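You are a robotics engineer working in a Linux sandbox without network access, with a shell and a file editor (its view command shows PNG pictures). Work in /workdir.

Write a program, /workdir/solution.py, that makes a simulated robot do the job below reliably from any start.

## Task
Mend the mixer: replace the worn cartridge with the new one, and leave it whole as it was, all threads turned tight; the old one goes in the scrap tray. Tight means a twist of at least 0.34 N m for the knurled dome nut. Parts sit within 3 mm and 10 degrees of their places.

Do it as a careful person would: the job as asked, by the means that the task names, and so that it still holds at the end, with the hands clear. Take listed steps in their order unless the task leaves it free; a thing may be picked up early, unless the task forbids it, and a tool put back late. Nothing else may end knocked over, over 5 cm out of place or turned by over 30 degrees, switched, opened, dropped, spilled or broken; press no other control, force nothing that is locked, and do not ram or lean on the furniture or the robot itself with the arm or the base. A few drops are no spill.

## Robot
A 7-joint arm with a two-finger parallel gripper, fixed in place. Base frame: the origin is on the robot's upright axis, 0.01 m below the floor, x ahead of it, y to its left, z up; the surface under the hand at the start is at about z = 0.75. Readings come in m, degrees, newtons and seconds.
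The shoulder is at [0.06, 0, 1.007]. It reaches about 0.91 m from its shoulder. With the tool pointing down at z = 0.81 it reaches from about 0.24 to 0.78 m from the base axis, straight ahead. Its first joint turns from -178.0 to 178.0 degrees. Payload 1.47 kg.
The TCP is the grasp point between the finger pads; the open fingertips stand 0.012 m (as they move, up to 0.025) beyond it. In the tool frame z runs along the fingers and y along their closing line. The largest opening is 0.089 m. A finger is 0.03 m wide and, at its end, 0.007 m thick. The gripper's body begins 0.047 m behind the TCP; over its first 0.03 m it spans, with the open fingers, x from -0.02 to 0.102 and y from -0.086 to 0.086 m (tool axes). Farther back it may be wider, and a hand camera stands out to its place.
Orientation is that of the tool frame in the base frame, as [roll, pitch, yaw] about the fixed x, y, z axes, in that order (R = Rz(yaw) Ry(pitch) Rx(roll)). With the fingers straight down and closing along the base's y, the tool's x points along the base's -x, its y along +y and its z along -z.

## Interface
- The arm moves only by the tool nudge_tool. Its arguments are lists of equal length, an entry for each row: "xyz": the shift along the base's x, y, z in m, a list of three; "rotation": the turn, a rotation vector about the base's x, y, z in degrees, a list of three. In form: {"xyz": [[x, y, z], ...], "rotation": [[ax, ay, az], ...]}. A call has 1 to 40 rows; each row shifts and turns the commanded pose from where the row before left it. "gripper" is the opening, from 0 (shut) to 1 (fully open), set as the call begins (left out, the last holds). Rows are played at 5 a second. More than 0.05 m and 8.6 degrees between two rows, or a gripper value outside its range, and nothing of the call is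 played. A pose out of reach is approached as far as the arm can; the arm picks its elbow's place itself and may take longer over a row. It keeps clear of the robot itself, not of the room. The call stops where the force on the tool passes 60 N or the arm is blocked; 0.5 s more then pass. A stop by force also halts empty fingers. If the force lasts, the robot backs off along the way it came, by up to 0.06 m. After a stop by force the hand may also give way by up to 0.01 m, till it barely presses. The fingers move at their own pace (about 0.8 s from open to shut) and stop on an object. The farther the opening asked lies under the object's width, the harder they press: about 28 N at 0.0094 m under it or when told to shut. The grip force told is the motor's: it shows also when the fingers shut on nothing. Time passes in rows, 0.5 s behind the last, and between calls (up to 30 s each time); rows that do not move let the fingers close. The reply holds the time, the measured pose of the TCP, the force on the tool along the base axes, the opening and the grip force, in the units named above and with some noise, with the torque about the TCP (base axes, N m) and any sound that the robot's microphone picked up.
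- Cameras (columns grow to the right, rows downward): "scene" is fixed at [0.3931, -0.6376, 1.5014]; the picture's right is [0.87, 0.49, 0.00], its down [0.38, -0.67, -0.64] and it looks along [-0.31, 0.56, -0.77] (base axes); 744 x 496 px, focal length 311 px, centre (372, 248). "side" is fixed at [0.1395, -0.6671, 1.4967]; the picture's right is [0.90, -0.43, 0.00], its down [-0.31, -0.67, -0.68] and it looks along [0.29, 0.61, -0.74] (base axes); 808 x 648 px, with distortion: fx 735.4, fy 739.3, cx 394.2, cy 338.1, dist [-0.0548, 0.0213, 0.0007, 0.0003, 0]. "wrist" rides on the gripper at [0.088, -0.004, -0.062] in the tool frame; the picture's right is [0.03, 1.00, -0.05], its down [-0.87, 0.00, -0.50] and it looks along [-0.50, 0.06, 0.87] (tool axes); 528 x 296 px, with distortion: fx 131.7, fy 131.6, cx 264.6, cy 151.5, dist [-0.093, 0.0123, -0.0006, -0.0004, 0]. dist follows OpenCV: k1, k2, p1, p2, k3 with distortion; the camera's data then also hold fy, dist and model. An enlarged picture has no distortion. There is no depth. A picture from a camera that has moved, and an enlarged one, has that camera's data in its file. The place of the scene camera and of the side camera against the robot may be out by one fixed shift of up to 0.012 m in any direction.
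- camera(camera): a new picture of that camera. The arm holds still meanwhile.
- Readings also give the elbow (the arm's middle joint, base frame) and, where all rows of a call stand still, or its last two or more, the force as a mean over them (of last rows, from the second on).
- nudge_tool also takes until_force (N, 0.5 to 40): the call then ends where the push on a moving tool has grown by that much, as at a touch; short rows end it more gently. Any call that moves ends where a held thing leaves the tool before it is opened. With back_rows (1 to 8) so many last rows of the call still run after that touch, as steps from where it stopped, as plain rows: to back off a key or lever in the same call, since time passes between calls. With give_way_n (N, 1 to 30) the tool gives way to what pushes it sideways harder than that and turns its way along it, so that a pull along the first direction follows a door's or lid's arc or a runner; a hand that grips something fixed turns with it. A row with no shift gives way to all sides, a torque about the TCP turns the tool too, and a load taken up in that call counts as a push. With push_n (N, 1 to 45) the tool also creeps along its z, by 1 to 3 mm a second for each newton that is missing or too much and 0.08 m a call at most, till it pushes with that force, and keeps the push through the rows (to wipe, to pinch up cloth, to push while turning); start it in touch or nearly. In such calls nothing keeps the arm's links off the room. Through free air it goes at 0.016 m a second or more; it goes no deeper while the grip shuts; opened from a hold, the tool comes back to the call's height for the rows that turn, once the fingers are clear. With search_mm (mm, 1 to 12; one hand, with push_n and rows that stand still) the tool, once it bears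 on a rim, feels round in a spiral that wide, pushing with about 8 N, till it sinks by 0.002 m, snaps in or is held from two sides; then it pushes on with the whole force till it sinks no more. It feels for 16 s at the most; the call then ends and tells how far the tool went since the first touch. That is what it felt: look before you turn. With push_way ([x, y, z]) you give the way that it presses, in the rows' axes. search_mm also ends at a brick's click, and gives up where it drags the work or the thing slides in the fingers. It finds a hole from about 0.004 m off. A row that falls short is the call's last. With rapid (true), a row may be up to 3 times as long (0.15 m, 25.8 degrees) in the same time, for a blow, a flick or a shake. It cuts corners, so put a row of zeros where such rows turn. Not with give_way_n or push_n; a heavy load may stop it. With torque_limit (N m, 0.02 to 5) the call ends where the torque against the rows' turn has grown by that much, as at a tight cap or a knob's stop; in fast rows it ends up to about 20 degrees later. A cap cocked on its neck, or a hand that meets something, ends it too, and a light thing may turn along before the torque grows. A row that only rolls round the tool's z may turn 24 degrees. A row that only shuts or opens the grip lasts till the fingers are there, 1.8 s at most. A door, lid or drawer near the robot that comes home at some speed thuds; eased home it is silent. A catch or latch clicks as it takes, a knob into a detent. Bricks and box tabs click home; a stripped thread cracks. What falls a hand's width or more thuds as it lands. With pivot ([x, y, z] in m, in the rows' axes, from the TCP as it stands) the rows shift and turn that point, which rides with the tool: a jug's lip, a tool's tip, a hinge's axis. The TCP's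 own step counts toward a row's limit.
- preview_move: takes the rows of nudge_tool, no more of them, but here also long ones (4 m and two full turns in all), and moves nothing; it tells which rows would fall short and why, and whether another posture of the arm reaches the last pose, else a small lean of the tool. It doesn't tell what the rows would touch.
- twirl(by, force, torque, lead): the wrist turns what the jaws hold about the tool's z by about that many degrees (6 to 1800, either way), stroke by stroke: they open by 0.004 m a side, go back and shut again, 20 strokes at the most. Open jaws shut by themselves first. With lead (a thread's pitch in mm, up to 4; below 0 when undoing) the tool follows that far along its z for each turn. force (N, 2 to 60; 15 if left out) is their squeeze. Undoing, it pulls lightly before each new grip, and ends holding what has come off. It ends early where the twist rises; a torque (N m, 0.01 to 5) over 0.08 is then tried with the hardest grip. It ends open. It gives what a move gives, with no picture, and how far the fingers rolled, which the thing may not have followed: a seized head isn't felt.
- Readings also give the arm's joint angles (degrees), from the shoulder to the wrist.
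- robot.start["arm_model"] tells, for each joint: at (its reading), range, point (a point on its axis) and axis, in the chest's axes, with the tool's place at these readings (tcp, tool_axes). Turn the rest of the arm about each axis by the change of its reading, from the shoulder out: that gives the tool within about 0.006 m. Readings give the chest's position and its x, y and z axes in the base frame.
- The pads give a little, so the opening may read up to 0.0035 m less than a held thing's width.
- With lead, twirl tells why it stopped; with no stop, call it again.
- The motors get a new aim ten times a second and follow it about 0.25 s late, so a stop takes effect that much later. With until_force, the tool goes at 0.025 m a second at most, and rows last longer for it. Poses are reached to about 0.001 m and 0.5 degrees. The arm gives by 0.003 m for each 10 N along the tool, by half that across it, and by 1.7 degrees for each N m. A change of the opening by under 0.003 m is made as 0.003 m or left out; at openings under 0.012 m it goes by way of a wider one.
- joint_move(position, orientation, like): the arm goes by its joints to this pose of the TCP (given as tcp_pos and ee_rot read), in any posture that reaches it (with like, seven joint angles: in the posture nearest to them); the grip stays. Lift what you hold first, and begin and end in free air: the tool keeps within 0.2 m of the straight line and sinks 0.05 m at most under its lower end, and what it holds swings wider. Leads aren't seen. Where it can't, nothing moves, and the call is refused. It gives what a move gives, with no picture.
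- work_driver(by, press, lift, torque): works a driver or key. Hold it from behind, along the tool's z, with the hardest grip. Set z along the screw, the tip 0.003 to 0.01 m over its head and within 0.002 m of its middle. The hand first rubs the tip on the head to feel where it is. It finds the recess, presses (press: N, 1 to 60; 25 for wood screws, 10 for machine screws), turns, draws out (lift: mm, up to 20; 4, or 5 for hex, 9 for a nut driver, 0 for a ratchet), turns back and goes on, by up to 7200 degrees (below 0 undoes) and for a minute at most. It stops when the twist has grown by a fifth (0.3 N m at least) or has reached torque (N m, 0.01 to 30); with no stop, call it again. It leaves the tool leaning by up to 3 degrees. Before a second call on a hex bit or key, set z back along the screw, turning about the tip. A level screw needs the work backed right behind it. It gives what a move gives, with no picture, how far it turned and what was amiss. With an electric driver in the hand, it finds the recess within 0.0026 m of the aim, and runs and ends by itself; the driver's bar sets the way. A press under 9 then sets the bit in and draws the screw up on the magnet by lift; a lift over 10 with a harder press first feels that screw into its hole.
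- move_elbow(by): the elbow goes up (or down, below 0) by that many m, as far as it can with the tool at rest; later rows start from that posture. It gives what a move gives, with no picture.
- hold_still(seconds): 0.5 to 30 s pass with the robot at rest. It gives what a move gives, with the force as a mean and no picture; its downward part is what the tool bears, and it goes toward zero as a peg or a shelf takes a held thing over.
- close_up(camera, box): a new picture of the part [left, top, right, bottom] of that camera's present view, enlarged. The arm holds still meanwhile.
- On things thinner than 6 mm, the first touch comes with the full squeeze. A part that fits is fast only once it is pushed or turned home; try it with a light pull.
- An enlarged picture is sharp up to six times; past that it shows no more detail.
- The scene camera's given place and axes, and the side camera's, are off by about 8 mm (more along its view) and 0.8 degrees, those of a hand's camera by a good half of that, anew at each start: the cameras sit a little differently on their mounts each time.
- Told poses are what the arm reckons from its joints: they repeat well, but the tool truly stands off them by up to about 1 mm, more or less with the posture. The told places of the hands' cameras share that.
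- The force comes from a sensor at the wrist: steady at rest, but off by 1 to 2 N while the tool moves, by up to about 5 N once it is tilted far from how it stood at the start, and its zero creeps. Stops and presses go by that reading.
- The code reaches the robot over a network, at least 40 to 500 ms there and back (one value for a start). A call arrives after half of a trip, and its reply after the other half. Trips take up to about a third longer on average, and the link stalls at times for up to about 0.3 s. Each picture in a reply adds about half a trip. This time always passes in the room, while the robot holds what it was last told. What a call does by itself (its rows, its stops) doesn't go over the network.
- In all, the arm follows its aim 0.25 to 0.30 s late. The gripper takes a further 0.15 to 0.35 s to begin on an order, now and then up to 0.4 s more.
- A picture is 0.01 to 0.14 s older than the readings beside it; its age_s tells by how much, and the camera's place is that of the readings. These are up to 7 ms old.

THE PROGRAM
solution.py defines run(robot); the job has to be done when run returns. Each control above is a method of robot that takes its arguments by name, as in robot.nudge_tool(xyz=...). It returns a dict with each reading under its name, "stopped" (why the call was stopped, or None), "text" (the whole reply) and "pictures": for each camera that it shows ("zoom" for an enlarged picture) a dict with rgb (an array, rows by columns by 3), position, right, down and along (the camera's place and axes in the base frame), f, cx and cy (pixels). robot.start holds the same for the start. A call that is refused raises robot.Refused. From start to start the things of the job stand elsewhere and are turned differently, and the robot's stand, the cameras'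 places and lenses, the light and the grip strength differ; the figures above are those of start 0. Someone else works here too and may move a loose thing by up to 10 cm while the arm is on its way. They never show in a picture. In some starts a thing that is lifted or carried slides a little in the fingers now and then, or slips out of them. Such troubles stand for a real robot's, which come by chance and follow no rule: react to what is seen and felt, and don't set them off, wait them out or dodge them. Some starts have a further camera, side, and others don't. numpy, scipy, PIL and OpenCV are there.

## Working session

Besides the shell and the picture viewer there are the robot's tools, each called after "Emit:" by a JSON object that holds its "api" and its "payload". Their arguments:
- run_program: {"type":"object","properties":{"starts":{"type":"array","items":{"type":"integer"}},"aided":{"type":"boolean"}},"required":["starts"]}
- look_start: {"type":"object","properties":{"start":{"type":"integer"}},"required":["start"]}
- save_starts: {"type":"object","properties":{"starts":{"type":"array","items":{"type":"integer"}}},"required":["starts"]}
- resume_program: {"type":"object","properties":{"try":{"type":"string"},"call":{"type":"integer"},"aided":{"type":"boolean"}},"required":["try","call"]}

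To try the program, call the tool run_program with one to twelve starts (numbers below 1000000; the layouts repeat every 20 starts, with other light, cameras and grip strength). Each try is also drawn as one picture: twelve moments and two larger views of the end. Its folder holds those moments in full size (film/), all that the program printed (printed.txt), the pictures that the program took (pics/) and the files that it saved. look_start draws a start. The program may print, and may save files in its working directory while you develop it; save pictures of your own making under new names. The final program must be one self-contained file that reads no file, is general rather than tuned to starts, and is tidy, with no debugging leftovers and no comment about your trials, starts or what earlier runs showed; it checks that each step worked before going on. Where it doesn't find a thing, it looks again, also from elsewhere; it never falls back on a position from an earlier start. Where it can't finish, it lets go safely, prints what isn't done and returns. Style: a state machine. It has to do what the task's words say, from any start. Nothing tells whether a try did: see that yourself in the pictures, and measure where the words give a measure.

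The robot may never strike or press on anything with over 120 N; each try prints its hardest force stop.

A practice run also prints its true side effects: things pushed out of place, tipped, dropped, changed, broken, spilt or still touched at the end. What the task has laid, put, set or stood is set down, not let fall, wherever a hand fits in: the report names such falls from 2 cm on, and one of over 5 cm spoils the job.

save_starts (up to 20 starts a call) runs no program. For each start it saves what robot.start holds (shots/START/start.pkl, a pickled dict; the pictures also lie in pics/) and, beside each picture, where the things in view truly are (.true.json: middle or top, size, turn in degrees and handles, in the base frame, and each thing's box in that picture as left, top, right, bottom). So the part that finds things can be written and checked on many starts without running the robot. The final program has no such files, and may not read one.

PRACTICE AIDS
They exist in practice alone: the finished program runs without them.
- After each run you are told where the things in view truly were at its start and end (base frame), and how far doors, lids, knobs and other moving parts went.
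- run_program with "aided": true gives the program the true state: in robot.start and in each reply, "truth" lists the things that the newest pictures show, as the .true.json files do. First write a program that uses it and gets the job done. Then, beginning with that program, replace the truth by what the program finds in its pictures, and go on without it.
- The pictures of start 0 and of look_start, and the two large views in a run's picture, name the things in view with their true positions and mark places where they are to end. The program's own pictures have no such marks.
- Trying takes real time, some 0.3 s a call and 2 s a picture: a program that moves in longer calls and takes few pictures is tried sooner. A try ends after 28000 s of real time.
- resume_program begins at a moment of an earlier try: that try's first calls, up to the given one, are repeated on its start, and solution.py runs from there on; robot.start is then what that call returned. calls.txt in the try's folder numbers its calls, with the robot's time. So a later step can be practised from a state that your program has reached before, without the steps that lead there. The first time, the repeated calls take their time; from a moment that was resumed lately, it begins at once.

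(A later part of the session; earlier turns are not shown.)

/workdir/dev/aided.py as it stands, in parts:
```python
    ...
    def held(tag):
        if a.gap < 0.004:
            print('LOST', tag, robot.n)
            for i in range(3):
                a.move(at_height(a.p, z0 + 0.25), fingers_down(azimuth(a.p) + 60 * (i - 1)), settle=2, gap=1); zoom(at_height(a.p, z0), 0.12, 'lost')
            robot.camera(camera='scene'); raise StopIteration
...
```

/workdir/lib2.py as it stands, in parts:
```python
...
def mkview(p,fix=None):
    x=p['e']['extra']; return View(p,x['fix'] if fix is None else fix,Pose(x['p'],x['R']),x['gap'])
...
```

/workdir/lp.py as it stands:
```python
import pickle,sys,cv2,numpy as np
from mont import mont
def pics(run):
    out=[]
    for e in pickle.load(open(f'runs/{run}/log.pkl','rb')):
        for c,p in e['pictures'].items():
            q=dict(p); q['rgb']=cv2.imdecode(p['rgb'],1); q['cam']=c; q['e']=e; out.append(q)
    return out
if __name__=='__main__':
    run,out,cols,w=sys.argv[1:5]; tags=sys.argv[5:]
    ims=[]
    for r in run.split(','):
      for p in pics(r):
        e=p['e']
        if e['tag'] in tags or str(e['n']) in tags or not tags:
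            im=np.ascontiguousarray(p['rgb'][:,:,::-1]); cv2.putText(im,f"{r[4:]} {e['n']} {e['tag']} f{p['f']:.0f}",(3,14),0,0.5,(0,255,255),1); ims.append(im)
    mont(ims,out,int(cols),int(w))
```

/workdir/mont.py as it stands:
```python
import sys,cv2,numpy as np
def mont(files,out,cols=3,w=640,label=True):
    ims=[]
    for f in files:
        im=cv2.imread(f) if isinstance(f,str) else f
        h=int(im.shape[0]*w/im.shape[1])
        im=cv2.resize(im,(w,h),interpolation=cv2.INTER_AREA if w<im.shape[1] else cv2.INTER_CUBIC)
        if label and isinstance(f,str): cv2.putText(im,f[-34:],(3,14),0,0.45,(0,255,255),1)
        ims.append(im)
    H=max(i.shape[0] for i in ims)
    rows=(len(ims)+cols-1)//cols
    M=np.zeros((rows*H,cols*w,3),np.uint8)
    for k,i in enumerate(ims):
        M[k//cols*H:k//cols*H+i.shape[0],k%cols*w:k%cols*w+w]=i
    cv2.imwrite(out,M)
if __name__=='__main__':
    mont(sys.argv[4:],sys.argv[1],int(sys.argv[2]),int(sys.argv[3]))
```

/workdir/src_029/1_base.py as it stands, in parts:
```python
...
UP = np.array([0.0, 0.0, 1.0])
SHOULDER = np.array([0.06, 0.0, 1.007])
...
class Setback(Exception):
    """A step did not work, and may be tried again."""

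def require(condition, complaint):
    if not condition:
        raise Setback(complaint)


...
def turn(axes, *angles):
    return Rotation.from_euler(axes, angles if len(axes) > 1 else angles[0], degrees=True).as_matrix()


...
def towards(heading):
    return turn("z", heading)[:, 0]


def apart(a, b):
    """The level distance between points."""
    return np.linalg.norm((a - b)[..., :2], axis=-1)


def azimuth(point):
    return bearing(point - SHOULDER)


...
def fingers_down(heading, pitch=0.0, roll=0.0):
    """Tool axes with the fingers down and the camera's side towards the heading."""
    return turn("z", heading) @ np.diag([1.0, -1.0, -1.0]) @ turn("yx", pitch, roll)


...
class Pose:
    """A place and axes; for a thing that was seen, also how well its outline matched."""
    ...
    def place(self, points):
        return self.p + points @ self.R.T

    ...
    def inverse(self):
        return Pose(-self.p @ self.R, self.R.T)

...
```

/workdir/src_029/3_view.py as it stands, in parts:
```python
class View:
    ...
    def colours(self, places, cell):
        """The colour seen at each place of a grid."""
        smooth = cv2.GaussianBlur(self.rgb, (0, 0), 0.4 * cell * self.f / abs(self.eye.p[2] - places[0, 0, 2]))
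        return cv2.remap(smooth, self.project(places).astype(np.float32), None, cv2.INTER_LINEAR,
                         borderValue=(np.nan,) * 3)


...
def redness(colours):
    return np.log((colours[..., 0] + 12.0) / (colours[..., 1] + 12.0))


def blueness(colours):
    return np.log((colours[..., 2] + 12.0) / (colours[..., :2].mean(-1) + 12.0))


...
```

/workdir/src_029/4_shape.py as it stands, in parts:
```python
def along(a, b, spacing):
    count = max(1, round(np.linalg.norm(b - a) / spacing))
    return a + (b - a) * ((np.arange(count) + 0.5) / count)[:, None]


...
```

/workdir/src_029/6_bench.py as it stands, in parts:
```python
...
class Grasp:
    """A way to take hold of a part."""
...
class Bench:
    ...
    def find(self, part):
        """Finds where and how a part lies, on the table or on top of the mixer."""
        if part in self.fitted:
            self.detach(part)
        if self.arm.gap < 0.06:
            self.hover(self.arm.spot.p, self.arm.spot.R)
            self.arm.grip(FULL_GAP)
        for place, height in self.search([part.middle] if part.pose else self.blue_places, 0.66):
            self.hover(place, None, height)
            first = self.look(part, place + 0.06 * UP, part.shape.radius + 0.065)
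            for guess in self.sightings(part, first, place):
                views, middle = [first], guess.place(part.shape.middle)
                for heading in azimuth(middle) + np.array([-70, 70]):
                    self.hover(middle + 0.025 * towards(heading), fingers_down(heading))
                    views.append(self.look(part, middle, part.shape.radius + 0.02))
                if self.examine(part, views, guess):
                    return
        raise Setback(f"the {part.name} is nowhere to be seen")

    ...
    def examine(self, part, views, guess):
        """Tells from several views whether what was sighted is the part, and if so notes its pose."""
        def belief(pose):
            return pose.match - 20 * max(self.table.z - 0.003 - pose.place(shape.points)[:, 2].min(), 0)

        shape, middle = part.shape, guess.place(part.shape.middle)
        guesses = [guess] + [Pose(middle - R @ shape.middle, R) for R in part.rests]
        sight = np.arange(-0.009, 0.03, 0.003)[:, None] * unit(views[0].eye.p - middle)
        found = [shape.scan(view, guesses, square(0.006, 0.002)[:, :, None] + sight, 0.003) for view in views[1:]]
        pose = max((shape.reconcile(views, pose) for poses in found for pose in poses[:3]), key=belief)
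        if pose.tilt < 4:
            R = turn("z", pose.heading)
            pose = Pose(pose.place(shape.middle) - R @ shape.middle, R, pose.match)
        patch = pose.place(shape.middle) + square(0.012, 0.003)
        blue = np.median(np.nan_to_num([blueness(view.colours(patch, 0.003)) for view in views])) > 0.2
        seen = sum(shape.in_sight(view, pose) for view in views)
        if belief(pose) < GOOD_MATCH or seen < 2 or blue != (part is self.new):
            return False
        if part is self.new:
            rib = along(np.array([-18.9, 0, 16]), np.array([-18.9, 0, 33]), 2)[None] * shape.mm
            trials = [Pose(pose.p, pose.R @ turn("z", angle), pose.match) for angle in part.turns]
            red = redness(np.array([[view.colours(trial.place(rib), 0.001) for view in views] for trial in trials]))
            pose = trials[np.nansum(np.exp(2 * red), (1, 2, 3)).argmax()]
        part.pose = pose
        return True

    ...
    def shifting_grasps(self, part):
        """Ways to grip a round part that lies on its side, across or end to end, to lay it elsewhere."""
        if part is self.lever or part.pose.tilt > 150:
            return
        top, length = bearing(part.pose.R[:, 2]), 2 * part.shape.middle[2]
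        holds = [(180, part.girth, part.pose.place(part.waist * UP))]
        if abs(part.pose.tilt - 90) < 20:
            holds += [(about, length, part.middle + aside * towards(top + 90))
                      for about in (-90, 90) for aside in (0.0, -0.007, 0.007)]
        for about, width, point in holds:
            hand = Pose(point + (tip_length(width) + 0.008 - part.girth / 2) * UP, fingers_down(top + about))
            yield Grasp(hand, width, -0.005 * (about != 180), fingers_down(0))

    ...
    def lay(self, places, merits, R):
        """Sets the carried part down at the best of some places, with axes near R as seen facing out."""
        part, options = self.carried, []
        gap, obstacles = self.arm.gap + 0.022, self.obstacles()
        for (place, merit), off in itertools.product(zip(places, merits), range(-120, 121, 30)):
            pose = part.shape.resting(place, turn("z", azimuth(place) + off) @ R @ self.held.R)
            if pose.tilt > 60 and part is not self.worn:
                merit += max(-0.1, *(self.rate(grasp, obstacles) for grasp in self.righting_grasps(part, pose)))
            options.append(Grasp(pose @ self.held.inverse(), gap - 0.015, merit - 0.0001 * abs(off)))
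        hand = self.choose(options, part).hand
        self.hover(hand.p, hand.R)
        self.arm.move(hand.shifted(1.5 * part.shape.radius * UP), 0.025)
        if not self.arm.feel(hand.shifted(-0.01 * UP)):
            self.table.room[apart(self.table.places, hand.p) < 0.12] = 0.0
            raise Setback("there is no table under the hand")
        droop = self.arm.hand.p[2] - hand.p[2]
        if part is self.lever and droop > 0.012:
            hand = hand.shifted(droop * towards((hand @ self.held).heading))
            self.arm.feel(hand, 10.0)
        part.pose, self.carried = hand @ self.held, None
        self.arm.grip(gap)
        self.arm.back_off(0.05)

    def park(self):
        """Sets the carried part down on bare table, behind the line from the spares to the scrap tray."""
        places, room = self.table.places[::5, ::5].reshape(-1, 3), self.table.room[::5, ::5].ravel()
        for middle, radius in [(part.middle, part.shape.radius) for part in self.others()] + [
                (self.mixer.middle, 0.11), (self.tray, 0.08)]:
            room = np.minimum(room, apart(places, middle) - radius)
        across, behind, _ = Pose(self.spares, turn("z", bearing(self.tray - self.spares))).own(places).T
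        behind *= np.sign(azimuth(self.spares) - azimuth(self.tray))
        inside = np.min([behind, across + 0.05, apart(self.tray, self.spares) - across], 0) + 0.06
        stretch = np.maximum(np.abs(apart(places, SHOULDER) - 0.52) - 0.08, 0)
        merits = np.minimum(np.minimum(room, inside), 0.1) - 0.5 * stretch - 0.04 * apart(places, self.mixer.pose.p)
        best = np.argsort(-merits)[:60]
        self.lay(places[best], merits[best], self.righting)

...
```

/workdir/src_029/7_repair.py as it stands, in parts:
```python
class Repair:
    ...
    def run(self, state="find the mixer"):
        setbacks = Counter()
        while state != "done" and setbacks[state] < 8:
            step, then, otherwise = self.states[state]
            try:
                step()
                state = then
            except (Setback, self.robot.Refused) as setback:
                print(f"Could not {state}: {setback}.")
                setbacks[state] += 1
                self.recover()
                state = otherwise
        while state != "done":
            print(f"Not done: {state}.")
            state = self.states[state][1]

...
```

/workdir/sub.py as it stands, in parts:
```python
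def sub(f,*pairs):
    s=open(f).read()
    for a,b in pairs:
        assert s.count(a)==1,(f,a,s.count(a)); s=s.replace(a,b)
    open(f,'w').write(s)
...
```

View /workdir/m.png

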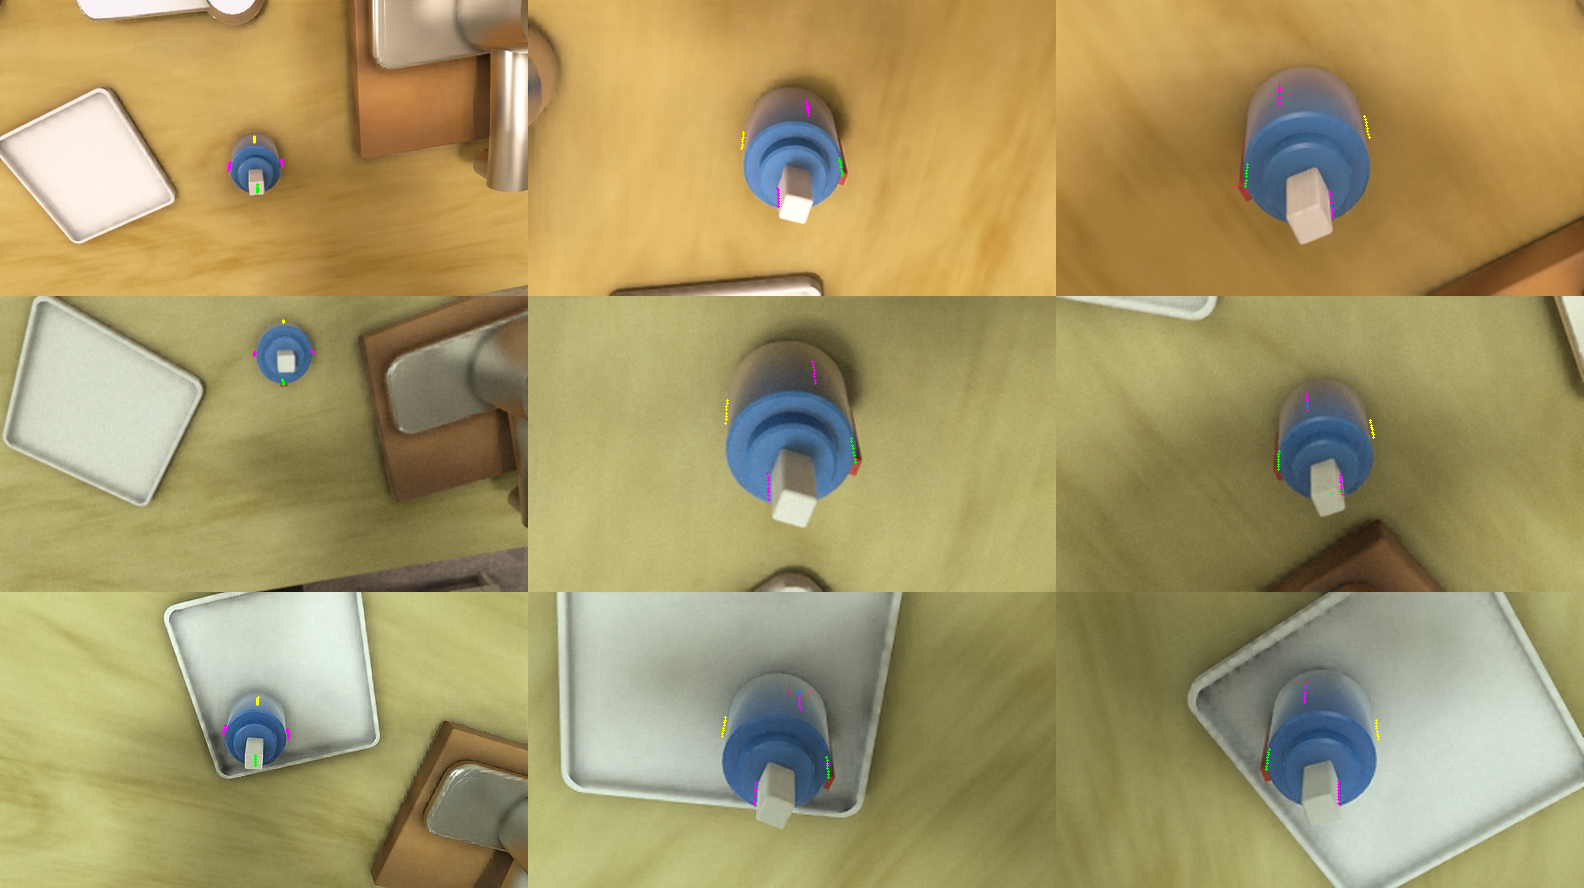

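```bash
cd /workdir && cat > t_rib3.py <<'E'
from lib2 import *
C=pickle.load(open('ribs.pkl','rb')); R={}
for c in C:
    views=[mkview(p) for p in c['ps']]; mm=c['ps'][0]['e']['extra']['s']/1000
    trials=[Pose(c['p'],turn('z',c['h']+a)) for a in (0,90,180,270)]
    for nm,rib in (('a',itertools.product((-18.5,-19.5),(-1.5,0,1.5),range(20,37,2))),('b',itertools.product((-19,),(-1.5,0,1.5),range(26,37,2)))):
        rib=np.array([list(rib)])*mm
        col=np.array([[view.colours(trial.place(rib), 0.001) for view in views] for trial in trials])
        for nm2,red in (('r',redness(col)),('rb',redness(col)+.3*blueness(col))):
            pk=np.nan_to_num(red).max((2,3))
            for nm3,s in (('max',pk.max(1)),('2nd',np.sort(pk,1)[:,1]),('top2',np.sort(pk,1)[:,1:].mean(1))):
                R.setdefault((nm,nm2,nm3),[]).append((round(float(s[0]-s[1:].max()),2),round(float(s[0]),2),c['run'][4:]))
for k,v in R.items(): print(k,sorted(v)[:4],min(x[1] for x in v),max(x[1]-x[0] for x in v))
E
python3 t_rib3.py
```

```text
('a', 'r', 'max') [(0.51, 0.79, 'start21'), (0.54, 0.66, 'start28'), (0.6, 0.66, 'start25'), (0.61, 0.86, 'start30')] 0.65 0.28
('a', 'r', '2nd') [(0.38, 0.41, 'start34'), (0.39, 0.42, 'start34'), (0.42, 0.58, 'start36'), (0.44, 0.68, 'start30')] 0.41 0.24000000000000005
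('a', 'r', 'top2') [(0.51, 0.76, 'start21'), (0.53, 0.77, 'start30'), (0.56, 0.66, 'start28'), (0.56, 0.81, 'start30')] 0.63 0.25
('a', 'rb', 'max') [(0.45, 0.46, 'start25'), (0.46, 0.49, 'start28'), (0.47, 0.45, 'start22'), (0.48, 0.65, 'start21')] 0.45 0.17000000000000004
('a', 'rb', '2nd') [(0.36, 0.33, 'start34'), (0.38, 0.35, 'start34'), (0.41, 0.42, 'start25'), (0.42, 0.44, 'start36')] 0.33 0.15000000000000002
('a', 'rb', 'top2') [(0.43, 0.44, 'start25'), (0.47, 0.44, 'start22'), (0.48, 0.46, 'start22'), (0.48, 0.49, 'start28')] 0.44 0.15000000000000002
('b', 'r', 'max') [(0.51, 0.78, 'start21'), (0.57, 0.67, 'start28'), (0.59, 0.65, 'start25'), (0.6, 0.86, 'start30')] 0.65 0.27
('b', 'r', '2nd') [(0.37, 0.39, 'start34'), (0.38, 0.53, 'start36'), (0.4, 0.43, 'start34'), (0.43, 0.67, 'start30')] 0.39 0.25
('b', 'r', 'top2') [(0.52, 0.77, 'start30'), (0.53, 0.77, 'start21'), (0.55, 0.8, 'start30'), (0.56, 0.81, 'start30')] 0.61 0.25
('b', 'rb', 'max') [(0.44, 0.45, 'start25'), (0.46, 0.44, 'start22'), (0.47, 0.49, 'start28'), (0.47, 0.64, 'start21')] 0.44 0.17000000000000004
('b', 'rb', '2nd') [(0.36, 0.33, 'start34'), (0.38, 0.35, 'start34'), (0.39, 0.39, 'start29'), (0.4, 0.4, 'start25')] 0.33 0.14
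('b', 'rb', 'top2') [(0.42, 0.43, 'start25'), (0.46, 0.43, 'start22'), (0.47, 0.45, 'start22'), (0.48, 0.45, 'start22')] 0.43 0.15000000000000002
```

```bash
cd /workdir && python3 - <<'E'
from sub import *
sub('src/6_bench.py',('''            rib = along(np.array([-18.9, 0, 16]), np.array([-18.9, 0, 33]), 2)[None] * shape.mm
''','''            rib = np.array([list(itertools.product([-19], (-1.5, 0, 1.5), range(26, 37, 2)))]) * shape.mm
'''),('''            pose = trials[np.nansum(np.exp(2 * red), (1, 2, 3)).argmax()]
''','''            pose = trials[np.sort(np.nan_to_num(red).max((2, 3)))[:, -2:].sum(1).argmax()]
'''))
E
python3 - <<'E'
from lib2 import *
ims=[]
for run,a,b in (('029_start27',204,213),('029_start33',323,332)):
    ims+=[np.ascontiguousarray(p['rgb'][:,:,::-1]) for p in pics(run) if a<p['e']['n']<=b][-3:]
mont(ims,'m.png',3,528)
E
grep -n "TEST tipped new" -A60 runs/029_start33/trace.txt | cut -c1-170 | grep -v "find new\|recover\|insert_new" | head -40
```

```text
116: 284     !! fit: TEST tipped new cartridge gap 0.0396 F [-0.  -0.1  1.3  0.  -0.   0. ]
120- 295       examine = True first 0.65 new cartridge m0.51 at [266.1 362.7 758.5] h79.4 tilt91 ERR [-1.1 -0.1  0.4] yaw89 truetilt90
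121- 295     choose = 0 of 19 w 36 merit 0.026 clear 0.007 r 0.41 lean 28 off 106
122- 300       feel = False p[239.6 367.4 769.9] w106 lean28.0 F[ 0.7 -0.3  0.8] T[-0.02  0.11 -0.01] gap50.4
123- 300     approach = new cartridge m0.51 d[ 1.9 -0.2  0. ] p[239.6 367.4 769.9] w106 lean28.0 F[ 0.7 -0.3  0.8] T[-0.02  0.11 -0.01] gap50.4
124- 302     pull = True p[240.6 368.1 773.4] w106 lean28.0 F[ 0.3 -0.4 -0.7] T[-0.02  0.06 -0.01] gap35.1
125- 302   lay 
126- 302       choose = 29 of 540 w 42 merit 0.034 clear 0.015 r 0.70 lean 62 off -61
127- 306       feel = True p[667.3 341.5 769.4] w-61 lean62.1 F[-0.3 -0.1  2.1] T[0.01 0.01 0.04] gap35.1
128- 308     = p[630.  364.8 792.9] w-64 lean62.1 F[-0.1 -0.2  1.7] T[0.03 0.   0.03] gap57.6
130- 317       examine = True first 0.57 new cartridge m0.59 at [676.4 335.9 741.4] h-172.7 tilt0 ERR [-0.6  0.1  0.1] yaw1 truetilt0
131- 317     choose = 5 of 19 w 0 merit -0.065 clear 0.031 r 0.73 lean 35 off 0
132- 317   rake new cartridge
133- 321       feel = True p[697.9 347.4 795.5] w0 lean35.0 F[-0.1  0.1 -0.1] T[ 0.   -0.08 -0.03] gap15.3
134- 321     !! rake: something is in the way of the fingers gap 0.0153 F [-0.1  0.1 -0.1  0.  -0.1 -0. ]
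138- 332       examine = True first 0.56 new cartridge m0.58 at [676.1 335.8 741.7] h-172.9 tilt0 ERR [ 0.1 -0.   0.4] yaw1 truetilt0
139- 332     choose = 7 of 19 w 0 merit -0.065 clear 0.030 r 0.73 lean 20 off -24
140- 332   rake new cartridge
141- 336       feel = True p[705.8 338.1 781.9] w-24 lean19.9 F[-0.2 -0.4  0.3] T[0.05 0.02 0.01] gap15.3
142- 336     !! rake: something is in the way of the fingers gap 0.0153 F [-0.2 -0.4  0.3  0.   0.   0. ]
146- 347       examine = True first 0.56 new cartridge m0.58 at [674.3 336.2 741.6] h-173.1 tilt0 ERR [-0.7 -0.7  0.3] yaw1 truetilt0
147- 347     choose = 1 of 19 w 9 merit -0.013 clear 0.067 r 0.70 lean 0 off -112
148- 352       feel = False p[673.8 336.1 815.5] w-112 lean0.1 F[-0.3 -0.1  0.1] T[ 0.03 -0.04  0.01] gap24.0
149- 352     approach = new cartridge m0.62 d[ 0.2 -0.3  0. ] p[673.8 336.1 815.5] w-112 lean0.1 F[-0.3 -0.1  0.1] T[ 0.03 -0.04  0.01] gap24.0
150- 354     pull = True p[674.5 336.7 821.7] w-112 lean0.1 F[-0.6  0.1 -0.9] T[ 0.01 -0.09  0.  ] gap9.3
151- 354   fit new cartridge 0.017
152- 357       find_mixer = mixer m0.48 at [469.1 336.4 741.5] h57.4 tilt0 ERR [ 0.2 -0.5 -0.1] yaw0 truetilt0
153- 359       feel = True p[469.6 336.8 898.7] w108 lean0.0 F[ 0.7  0.5 -0.1] T[0.01 0.   0.02] gap9.3
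154- 360       check_hold = True slide -0.1 new cartridge m0.34 at [469.5 336.5 825.4] h57.6 tilt0 ERR [-0.2 -0.4  1.1] yaw1 truetilt0
155- 360     = over seat 13.8 p[469.6 336.8 898.7] w108 lean0.0 F[ 0.7  0.5 -0.1] T[0.01 0.   0.02] gap9.3
156- 361   push_home 0.1369
157- 366       feel = True p[469.8 337.3 915.3] w18 lean0.0 F[0.2 0.1 0.1] T[-0.03  0.03  0.01] gap0.0
158- 376         press = 1.0 None p[468.8 336.8 905.4] w18 lean0.2 F[-0.1  0.2  0.7] T[-0.03 -0.01  0.01] gap0.0
159- 376       push = 25.0 p[468.8 336.8 905.4] w18 lean0.2 F[-0.1  0.2  0.7] T[-0.03 -0.01  0.01] gap0.0
160- 378       feel = True p[469.8 336.1 905.4] w18 lean0.2 F[-0.4 -0.2  0.6] T[-0.01 -0.01  0.01] gap0.0
161- 378     = over -0.1 []
162- 378 start_nut 
163- 378   find nut
164- 387       examine = True first 0.60 nut m0.61 at [302.1 395.5 741.1] h0.7 tilt0 ERR [ 0.1 -0.5  0.5] yaw111 truetilt0
165- 387     choose = 3 of 33 w 53 merit -0.000 clear 0.034 r 0.46 lean 0 off 2
```

View /workdir/m.png

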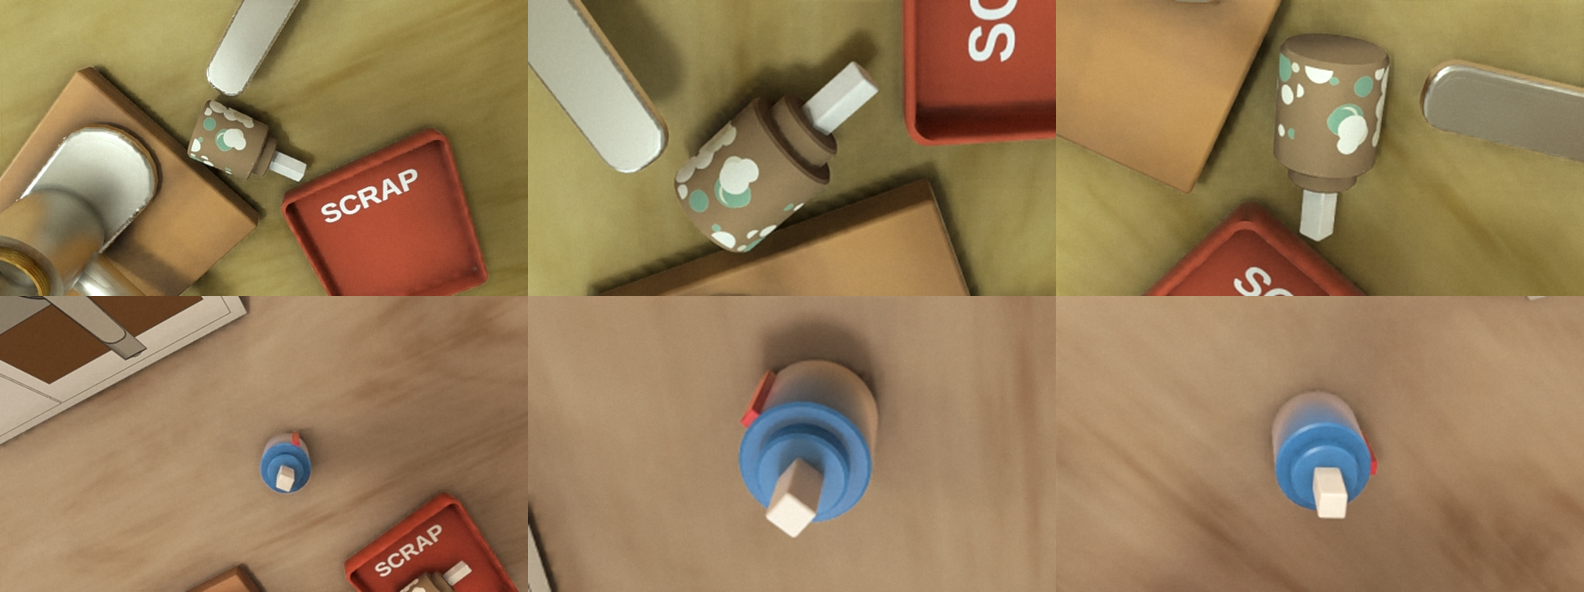

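```bash
cd /workdir && cat lj.py; python3 lc.py 029_start33 423 430 | cut -c1-260; python3 lj.py 029_start33 423-434; python3 lc.py 029_start36 392 399 | cut -c1-260;  python3 lj.py 029_start36 392-403; python3 - <<'E'
import pickle
L=pickle.load(open('/workdir/runs/029_start33/log.pkl','rb'))
for n in (426,427): print(L[n]['text'][:700]); print(L[n]['args']['xyz'][:3],len(L[n]['args']['xyz']))
E
```

```text
import pickle,sys,numpy as np
np.set_printoptions(suppress=True,linewidth=200)
L=pickle.load(open(f'runs/{sys.argv[1]}/log.pkl','rb'))
for n in sys.argv[2:]:
    a,b=(n.split('-')*2)[:2]
    for e in L[int(a):int(b)+1]:
        if 'tcp_pos' in e: print(e['n'],np.round(e['tcp_pos'],3),np.round(e['ee_rot']),'J',np.round(e['joint angles']),'el',np.round(e['elbow'],2),[f'{k[:12]}:{v}' for k,v in e.items() if k.startswith('out of')])
423 t1068.6 n5 d[0.3 0.7 3.7] r0.0  | [251.1 350.8 774.6] -164.1 F [-0.5, 0.0, -1.1] T [0.02, -0.07, 0.0] g52.8   mixer b:-33.0 knurled:73.0
424 t1072.3 n8 d[ -0.3  -1.  172. ] r-0.0  | [250.9 349.7 947.8] -164.1 F [-0.2, -0.2, -1.2] T [0.05, -0.04, 0.02] g52.8   mixer b:-33.0 knurled:73.0
425 t1079.2 n30 d[29.5 47.7 -1.2] r-135.0  | [280.4 397.8 946.2] 61.4 F [-0.7, 0.4, -1.4] T [0.02, -0.06, -0.08] g52.8   mixer b:-33.0 knurled:-29.0
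426 t1081.7 n8 d[   0.    -0.4 -126. ] r0.0  | [280.6 396.9 820.2] 61.1 F [-0.6, 0.4, -1.1] T [-0.02, -0.04, -0.08] g52.8   mixer b:-33.0 knurled:-29.0
427 t1087.5 n25 d[ -0.2   0.5 -56.7] r0.0 until_force=3.0 | [280.1 397.  816.4] 61.2 F [-0.5, 0.5, -1.4] T [0.0, -0.05, -0.07] g52.8   mixer b:-33.0 knurled:-29.0
428 t1091.0 n7 d[  0.3   0.4 130.2] r0.0  | [280.7 396.8 946.4] 61.2 F [-0.7, 0.6, -1.3] T [-0.02, -0.05, -0.11] g52.8   mixer b:-33.0 knurled:-29.0
429 t1095.2 joint_move position=[0.25442918665070025, 0.34956729163116385, 1.12] orientation=[180, 0, 60.91720579626447] like=[60.91720579626447, 0, 0, 100, 0, 80, 0] | [ 255.1  349.5 1120.5] 60.9 F [-0.2, -0.3, -1.8] T [0.06, -0.03, 0.01] g52.8   mixer b:-33.
430 t1100.3 n21 d[ 410.1   -6.3 -173.9] r-92.4  | [664.4 343.6 946.1] -31.5 F [-0.2, -1.4, -0.9] T [0.16, 0.0, 0.17] g52.8   mixer b:-33.0 knurled:-122.0
423 [0.251 0.351 0.775] [ 180.   28. -164.] J [ 64.   7.  -0. 149. -79.  21. -58.] el [0.1  0.08 1.29] []
424 [0.251 0.35  0.948] [ 180.   28. -164.] J [  73.  -23.   -3.  149.  -36.   43. -101.] el [ 0.04 -0.06  1.3 ] []
425 [0.28  0.398 0.946] [180. -62.  61.] J [  47.  -17.   16.  149.  174.   15. -170.] el [ 0.02 -0.02  1.3 ] []
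426 [0.281 0.397 0.82 ] [-180.  -62.   61.] J [ -38.  -22.  105.  155.  175.   42. -154.] el [-0.01  0.11  1.27] []
427 [0.28  0.397 0.816] [180. -62.  61.] J [ -38.  -24.  107.  155.  175.   43. -152.] el [-0.01  0.12  1.27] []
428 [0.281 0.397 0.946] [180. -62.  61.] J [   7.  -33.   61.  153.  150.   22. -125.] el [-0.08  0.03  1.27] []
429 [0.255 0.35  1.12 ] [-180.    0.   61.] J [ 61. -14.  -0. 107.   0.  88.  -0.] el [ 0.05 -0.02  1.3 ] []
430 [0.664 0.344 0.946] [180. -62. -32.] J [ 48.  39.  -6.  83. -68.  63. 113.] el [0.21 0.16 1.2 ] []
431 [0.664 0.343 0.82 ] [180. -62. -31.] J [ 49.  51.  -7.  82. -72.  58. 125.] el [0.24 0.19 1.15] []
432 [0.666 0.343 0.773] [180. -62. -32.] J [ 49.  57.  -8.  79. -73.  57. 128.] el [0.24 0.2  1.12] []
433 [0.666 0.343 0.773] [180. -62. -32.] J [ 49.  57.  -8.  79. -73.  57. 128.] el [0.24 0.2  1.12] []
434 [0.627 0.366 0.797] [180. -62. -32.] J [ 53.  52.  -6.  83. -71.  61. 128.] el [0.22 0.21 1.14] []
392 t959.5 n5 d[0.8 0.4 3.7] r0.0  | [419.4 222.8 773.3] -78.0 F [0.4, 0.5, -2.5] T [-0.02, 0.03, 0.03] g52.1   mixer b:-21.0 knurled:-30.0
393 t963.5 n8 d[ -0.8  -0.4 169.2] r0.0  | [418.1 222.2 943.5] -78.0 F [0.4, 0.5, -2.4] T [-0.01, 0.04, 0.02] g52.1   mixer b:-21.0 knurled:-30.0
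394 t969.9 n28 d[11.5 63.1 -0.7] r115.5  | [429.9 285.4 942.1] 37.5 F [2.1, 0.8, -1.6] T [-0.07, 0.14, 0.08] g52.1   mixer b:-21.0 knurled:128.0
395 t972.2 n7 d[   0.     0.  -124.4] r0.0  | [429.9 285.5 817.4] 37.7 F [2.0, 0.9, -1.6] T [-0.06, 0.13, 0.05] g52.1   mixer b:-21.0 knurled:128.0
396 t976.6 n24 d[ -0.3  -0.2 -54.9] r0.0 until_force=3.0 | [430.8 286.  777.5] 37.0 F [2.1, 1.1, -1.6] T [-0.09, 0.14, 0.04] g52.1   mixer b:-21.0 knurled:127.0
397 t980.5 n8 d[  0.    0.  165.3] r0.0  | [430.1 285.7 942.2] 36.9 F [2.1, 1.0, -2.0] T [-0.04, 0.11, 0.07] g52.1   mixer b:-21.0 knurled:127.0
398 t984.5 joint_move position=[0.3766324983234497, 0.2444255735504177, 1.12] orientation=[180, 0, 37.66647213021428] like=[37.66647213021428, 0, 0, 100, 0, 80, 0] | [ 376.3  244.8 1120.2] 37.8 F [0.1, 0.7, -1.9] T [-0.1, -0.01, -0.01] g52.1   mixer b:-21.0 kn
399 t987.3 n10 d[  53.3   40.5 -177.4] r-0.3  | [429.7 284.8 942.4] 37.3 F [2.0, 0.9, -1.8] T [-0.06, 0.12, 0.05] g52.1   mixer b:-21.0 knurled:128.0
392 [0.419 0.223 0.773] [180.  28. -78.] J [ 26.  13.  -3. 139.  55.  35.  53.] el [0.17 0.05 1.28] []
393 [0.418 0.222 0.944] [180.  28. -78.] J [ 24. -10.  -5. 135.  33.  56.  78.] el [ 0.06 -0.    1.3 ] []
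394 [0.43  0.285 0.942] [-180.  -62.   38.] J [  51.  -14.  -15.  147. -175.   15.  172.] el [ 0.06 -0.02  1.3 ] []
395 [0.43  0.286 0.817] [180. -62.  38.] J [ 144.  -22. -112.  152. -175.   42.  155.] el [ 0.19 -0.04  1.27] []
396 [0.431 0.286 0.778] [-180.  -62.   37.] J [ 124.  -75. -113.  151. -176.   51.  100.] el [ 0.26 -0.21  1.06] ['out of reach:row 18 (row 18: joint 5 at its end (1 is at the shoulder); short by 0.005 m and 0.0 degrees)']
397 [0.43  0.286 0.942] [-179.  -62.   37.] J [ 109.  -66.  -80.  156. -138.   44.   87.] el [ 0.19 -0.23  1.13] []
398 [0.376 0.245 1.12 ] [-180.    0.   38.] J [ 38. -14.  -1. 107.   0.  88.   0.] el [ 0.04 -0.01  1.3 ] []
399 [0.43  0.285 0.942] [-180.  -62.   37.] J [ 35.  -1.   3. 166.   1. -47.  -0.] el [0.1  0.03 1.3 ] []
400 [0.43  0.285 0.818] [180. -62.  37.] J [ 35.  35.   3. 158.   1. -74.  -2.] el [0.23 0.12 1.22] []
401 [0.43  0.286 0.771] [180. -62.  38.] J [ 35.  47.   3. 152.   1. -81.  -2.] el [0.26 0.15 1.17] []
402 [0.43  0.286 0.771] [180. -62.  38.] J [ 35.  47.   3. 152.   1. -81.  -2.] el [0.26 0.15 1.17] []
403 [0.394 0.259 0.795] [180. -62.  38.] J [ 35.  43.   3. 161.   1. -86.  -2.] el [0.25 0.14 1.19] []
t: 1081.7
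tcp_pos: [0.2806, 0.3969, 0.8202]
ee_rot: [-180.0, -62.2, 61.1]
contact_force: [-0.6, 0.4, -1.1]
mean force: [-0.45, 0.67, -1.44]
wrist_torque: [-0.02, -0.04, -0.08]
finger_gap: 0.0528
grip_force: 28.1
joint angles: [-37.8, -21.8, 105.4, 154.6, 175.1, 42.2, -154.3]
elbow: [-0.0051, 0.1149, 1.2739]
joints allow a turn about the tool's z of: [330.0, 0.0]
chest position: [0.0, -0.0, 1.007]
chest axes: [[1.0, 0.0, 0.0], [0.0, 1.0, 0.0], [0.0, 0.0, 1.0]]
[[-0.0, -0.0001, -0.021], [-0.0, -0.0, -0.021], [-0.0, -0.0001, -0.021]] 8
t: 1087.5
tcp_pos: [0.2801, 0.397, 0.8164]
ee_rot: [179.9, -62.2, 61.2]
contact_force: [-0.5, 0.5, -1.4]
mean force: [-0.51, 0.54, -1.36]
wrist_torque: [0.0, -0.05, -0.07]
finger_gap: 0.0528
grip_force: 27.8
joint angles: [-38.1, -24.1, 106.6, 154.7, 175.2, 43.1, -152.1]
elbow: [-0.0142, 0.1219, 1.268]
joints allow a turn about the tool's z of: [330.0, 0.0]
chest position: [0.0, -0.0, 1.007]
chest axes: [[1.0, 0.0, 0.0], [0.0, 1.0, 0.0], [0.0, 0.0, 1.0]]
[[-0.0, 0.0, -0.0025], [-0.0, 0.0, -0.0024], [-0.0, 0.0001, -0.0025]] 25
```

```bash
cd /workdir && python3 - <<'E'
from sub import *
f='src/6_bench.py'
sub(f,('''        holds = [(180, part.girth, part.pose.place(part.waist * UP))]
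''','''        holds = [(180, part.girth, part.pose.place(part.waist * UP))]
        holds += [(about, part.width, part.pose.place((part.tips + 0.014) * UP)) for about in (0, 180)]
'''),
('''-0.005 * (about != 180), fingers_down(0))''','''-0.01 * (width != part.girth), fingers_down(0))'''),
('''            options.append(Grasp(pose @ self.held.inverse(), gap - 0.015, merit - 0.0001 * abs(off)))
''','''            hand = pose @ self.held.inverse()
            outward = max(hand.R[:, 2] @ towards(azimuth(place)) - 0.45, 0)
            options.append(Grasp(hand, gap - 0.015, merit - 0.0001 * abs(off) - 0.25 * outward))
'''),
('''        stretch = np.maximum(np.abs(apart(places, SHOULDER) - 0.52) - 0.08, 0)
        merits = np.minimum(np.minimum(room, inside), 0.1) - 0.5 * stretch - 0.04 * apart(places, self.mixer.pose.p)
''','''        stretch = np.interp(apart(places, SHOULDER), [0.0, 0.44, 0.6, 0.68, 0.7], [0.22, 0.0, 0.0, 0.04, 0.3])
        merits = np.minimum(np.minimum(room, inside), 0.1) - stretch - 0.04 * apart(places, self.mixer.pose.p)
'''))
E
./mk.sh; awk 'length>120{print FILENAME": "FNR": "length}' src/*.py; sed -n '/def let_go/,$p' src/6_bench.py; grep -c . runs/029_start22/trace.txt; grep -n "!!" runs/029_start22/trace.txt | cut -c1-100 | head -4
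```

```text
 1465 total
    def let_go(self):
        """Frees the hand after a setback: what it still carries is set down, and the open fingers back off."""
        if self.arm.contorted and self.arm.hand.p[2] > self.table.z + 0.185:
            self.arm.unfold()
        if self.carried and self.arm.holding:
            self.park()
            return
        if self.carried:
            self.carried.pose = self.carried.shape.resting(at_height(self.arm.hand.p, self.table.z), np.eye(3))
            self.carried = None
        self.arm.grip(self.arm.gap + 0.015)
        self.arm.back_off(np.clip(self.table.z + 0.19 - self.arm.hand.p[2], 0.0, 0.05))
188
73: 214   !! scrap_worn: TEST tipped worn cartridge gap 0.0391 F [-0.2  0.1  1.   0.  -0.   0. ]
86: 384     !! find: the worn cartridge is nowhere to be seen gap 0.0888 F [ 0.4  0.2  0.7 -0.1  0.1
101: 561     !! find: the worn cartridge is nowhere to be seen gap 0.0888 F [ 0.8  0.   1.2 -0.   0.
114: 733     !! find: the worn cartridge is nowhere to be seen gap 0.0888 F [ 1.   0.4  1.5 -0.1  0.
```

```bash
cd /workdir && python3 - <<'E'
from sub import *
sub('src/1_base.py',('''def require(''','''class Lost(Setback):
    """A part was looked for all over the table in vain."""


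def require('''))
sub('src/6_bench.py',('''raise Setback(f"the {part.name} is nowhere to be seen")''','''raise Lost(f"the {part.name} is nowhere to be seen")'''))
sub('src/7_repair.py',('''setbacks[state] += 1''','''setbacks[state] += 3 if isinstance(setback, Lost) else 1'''))
E
./mk.sh
```

```text
 1469 total
```

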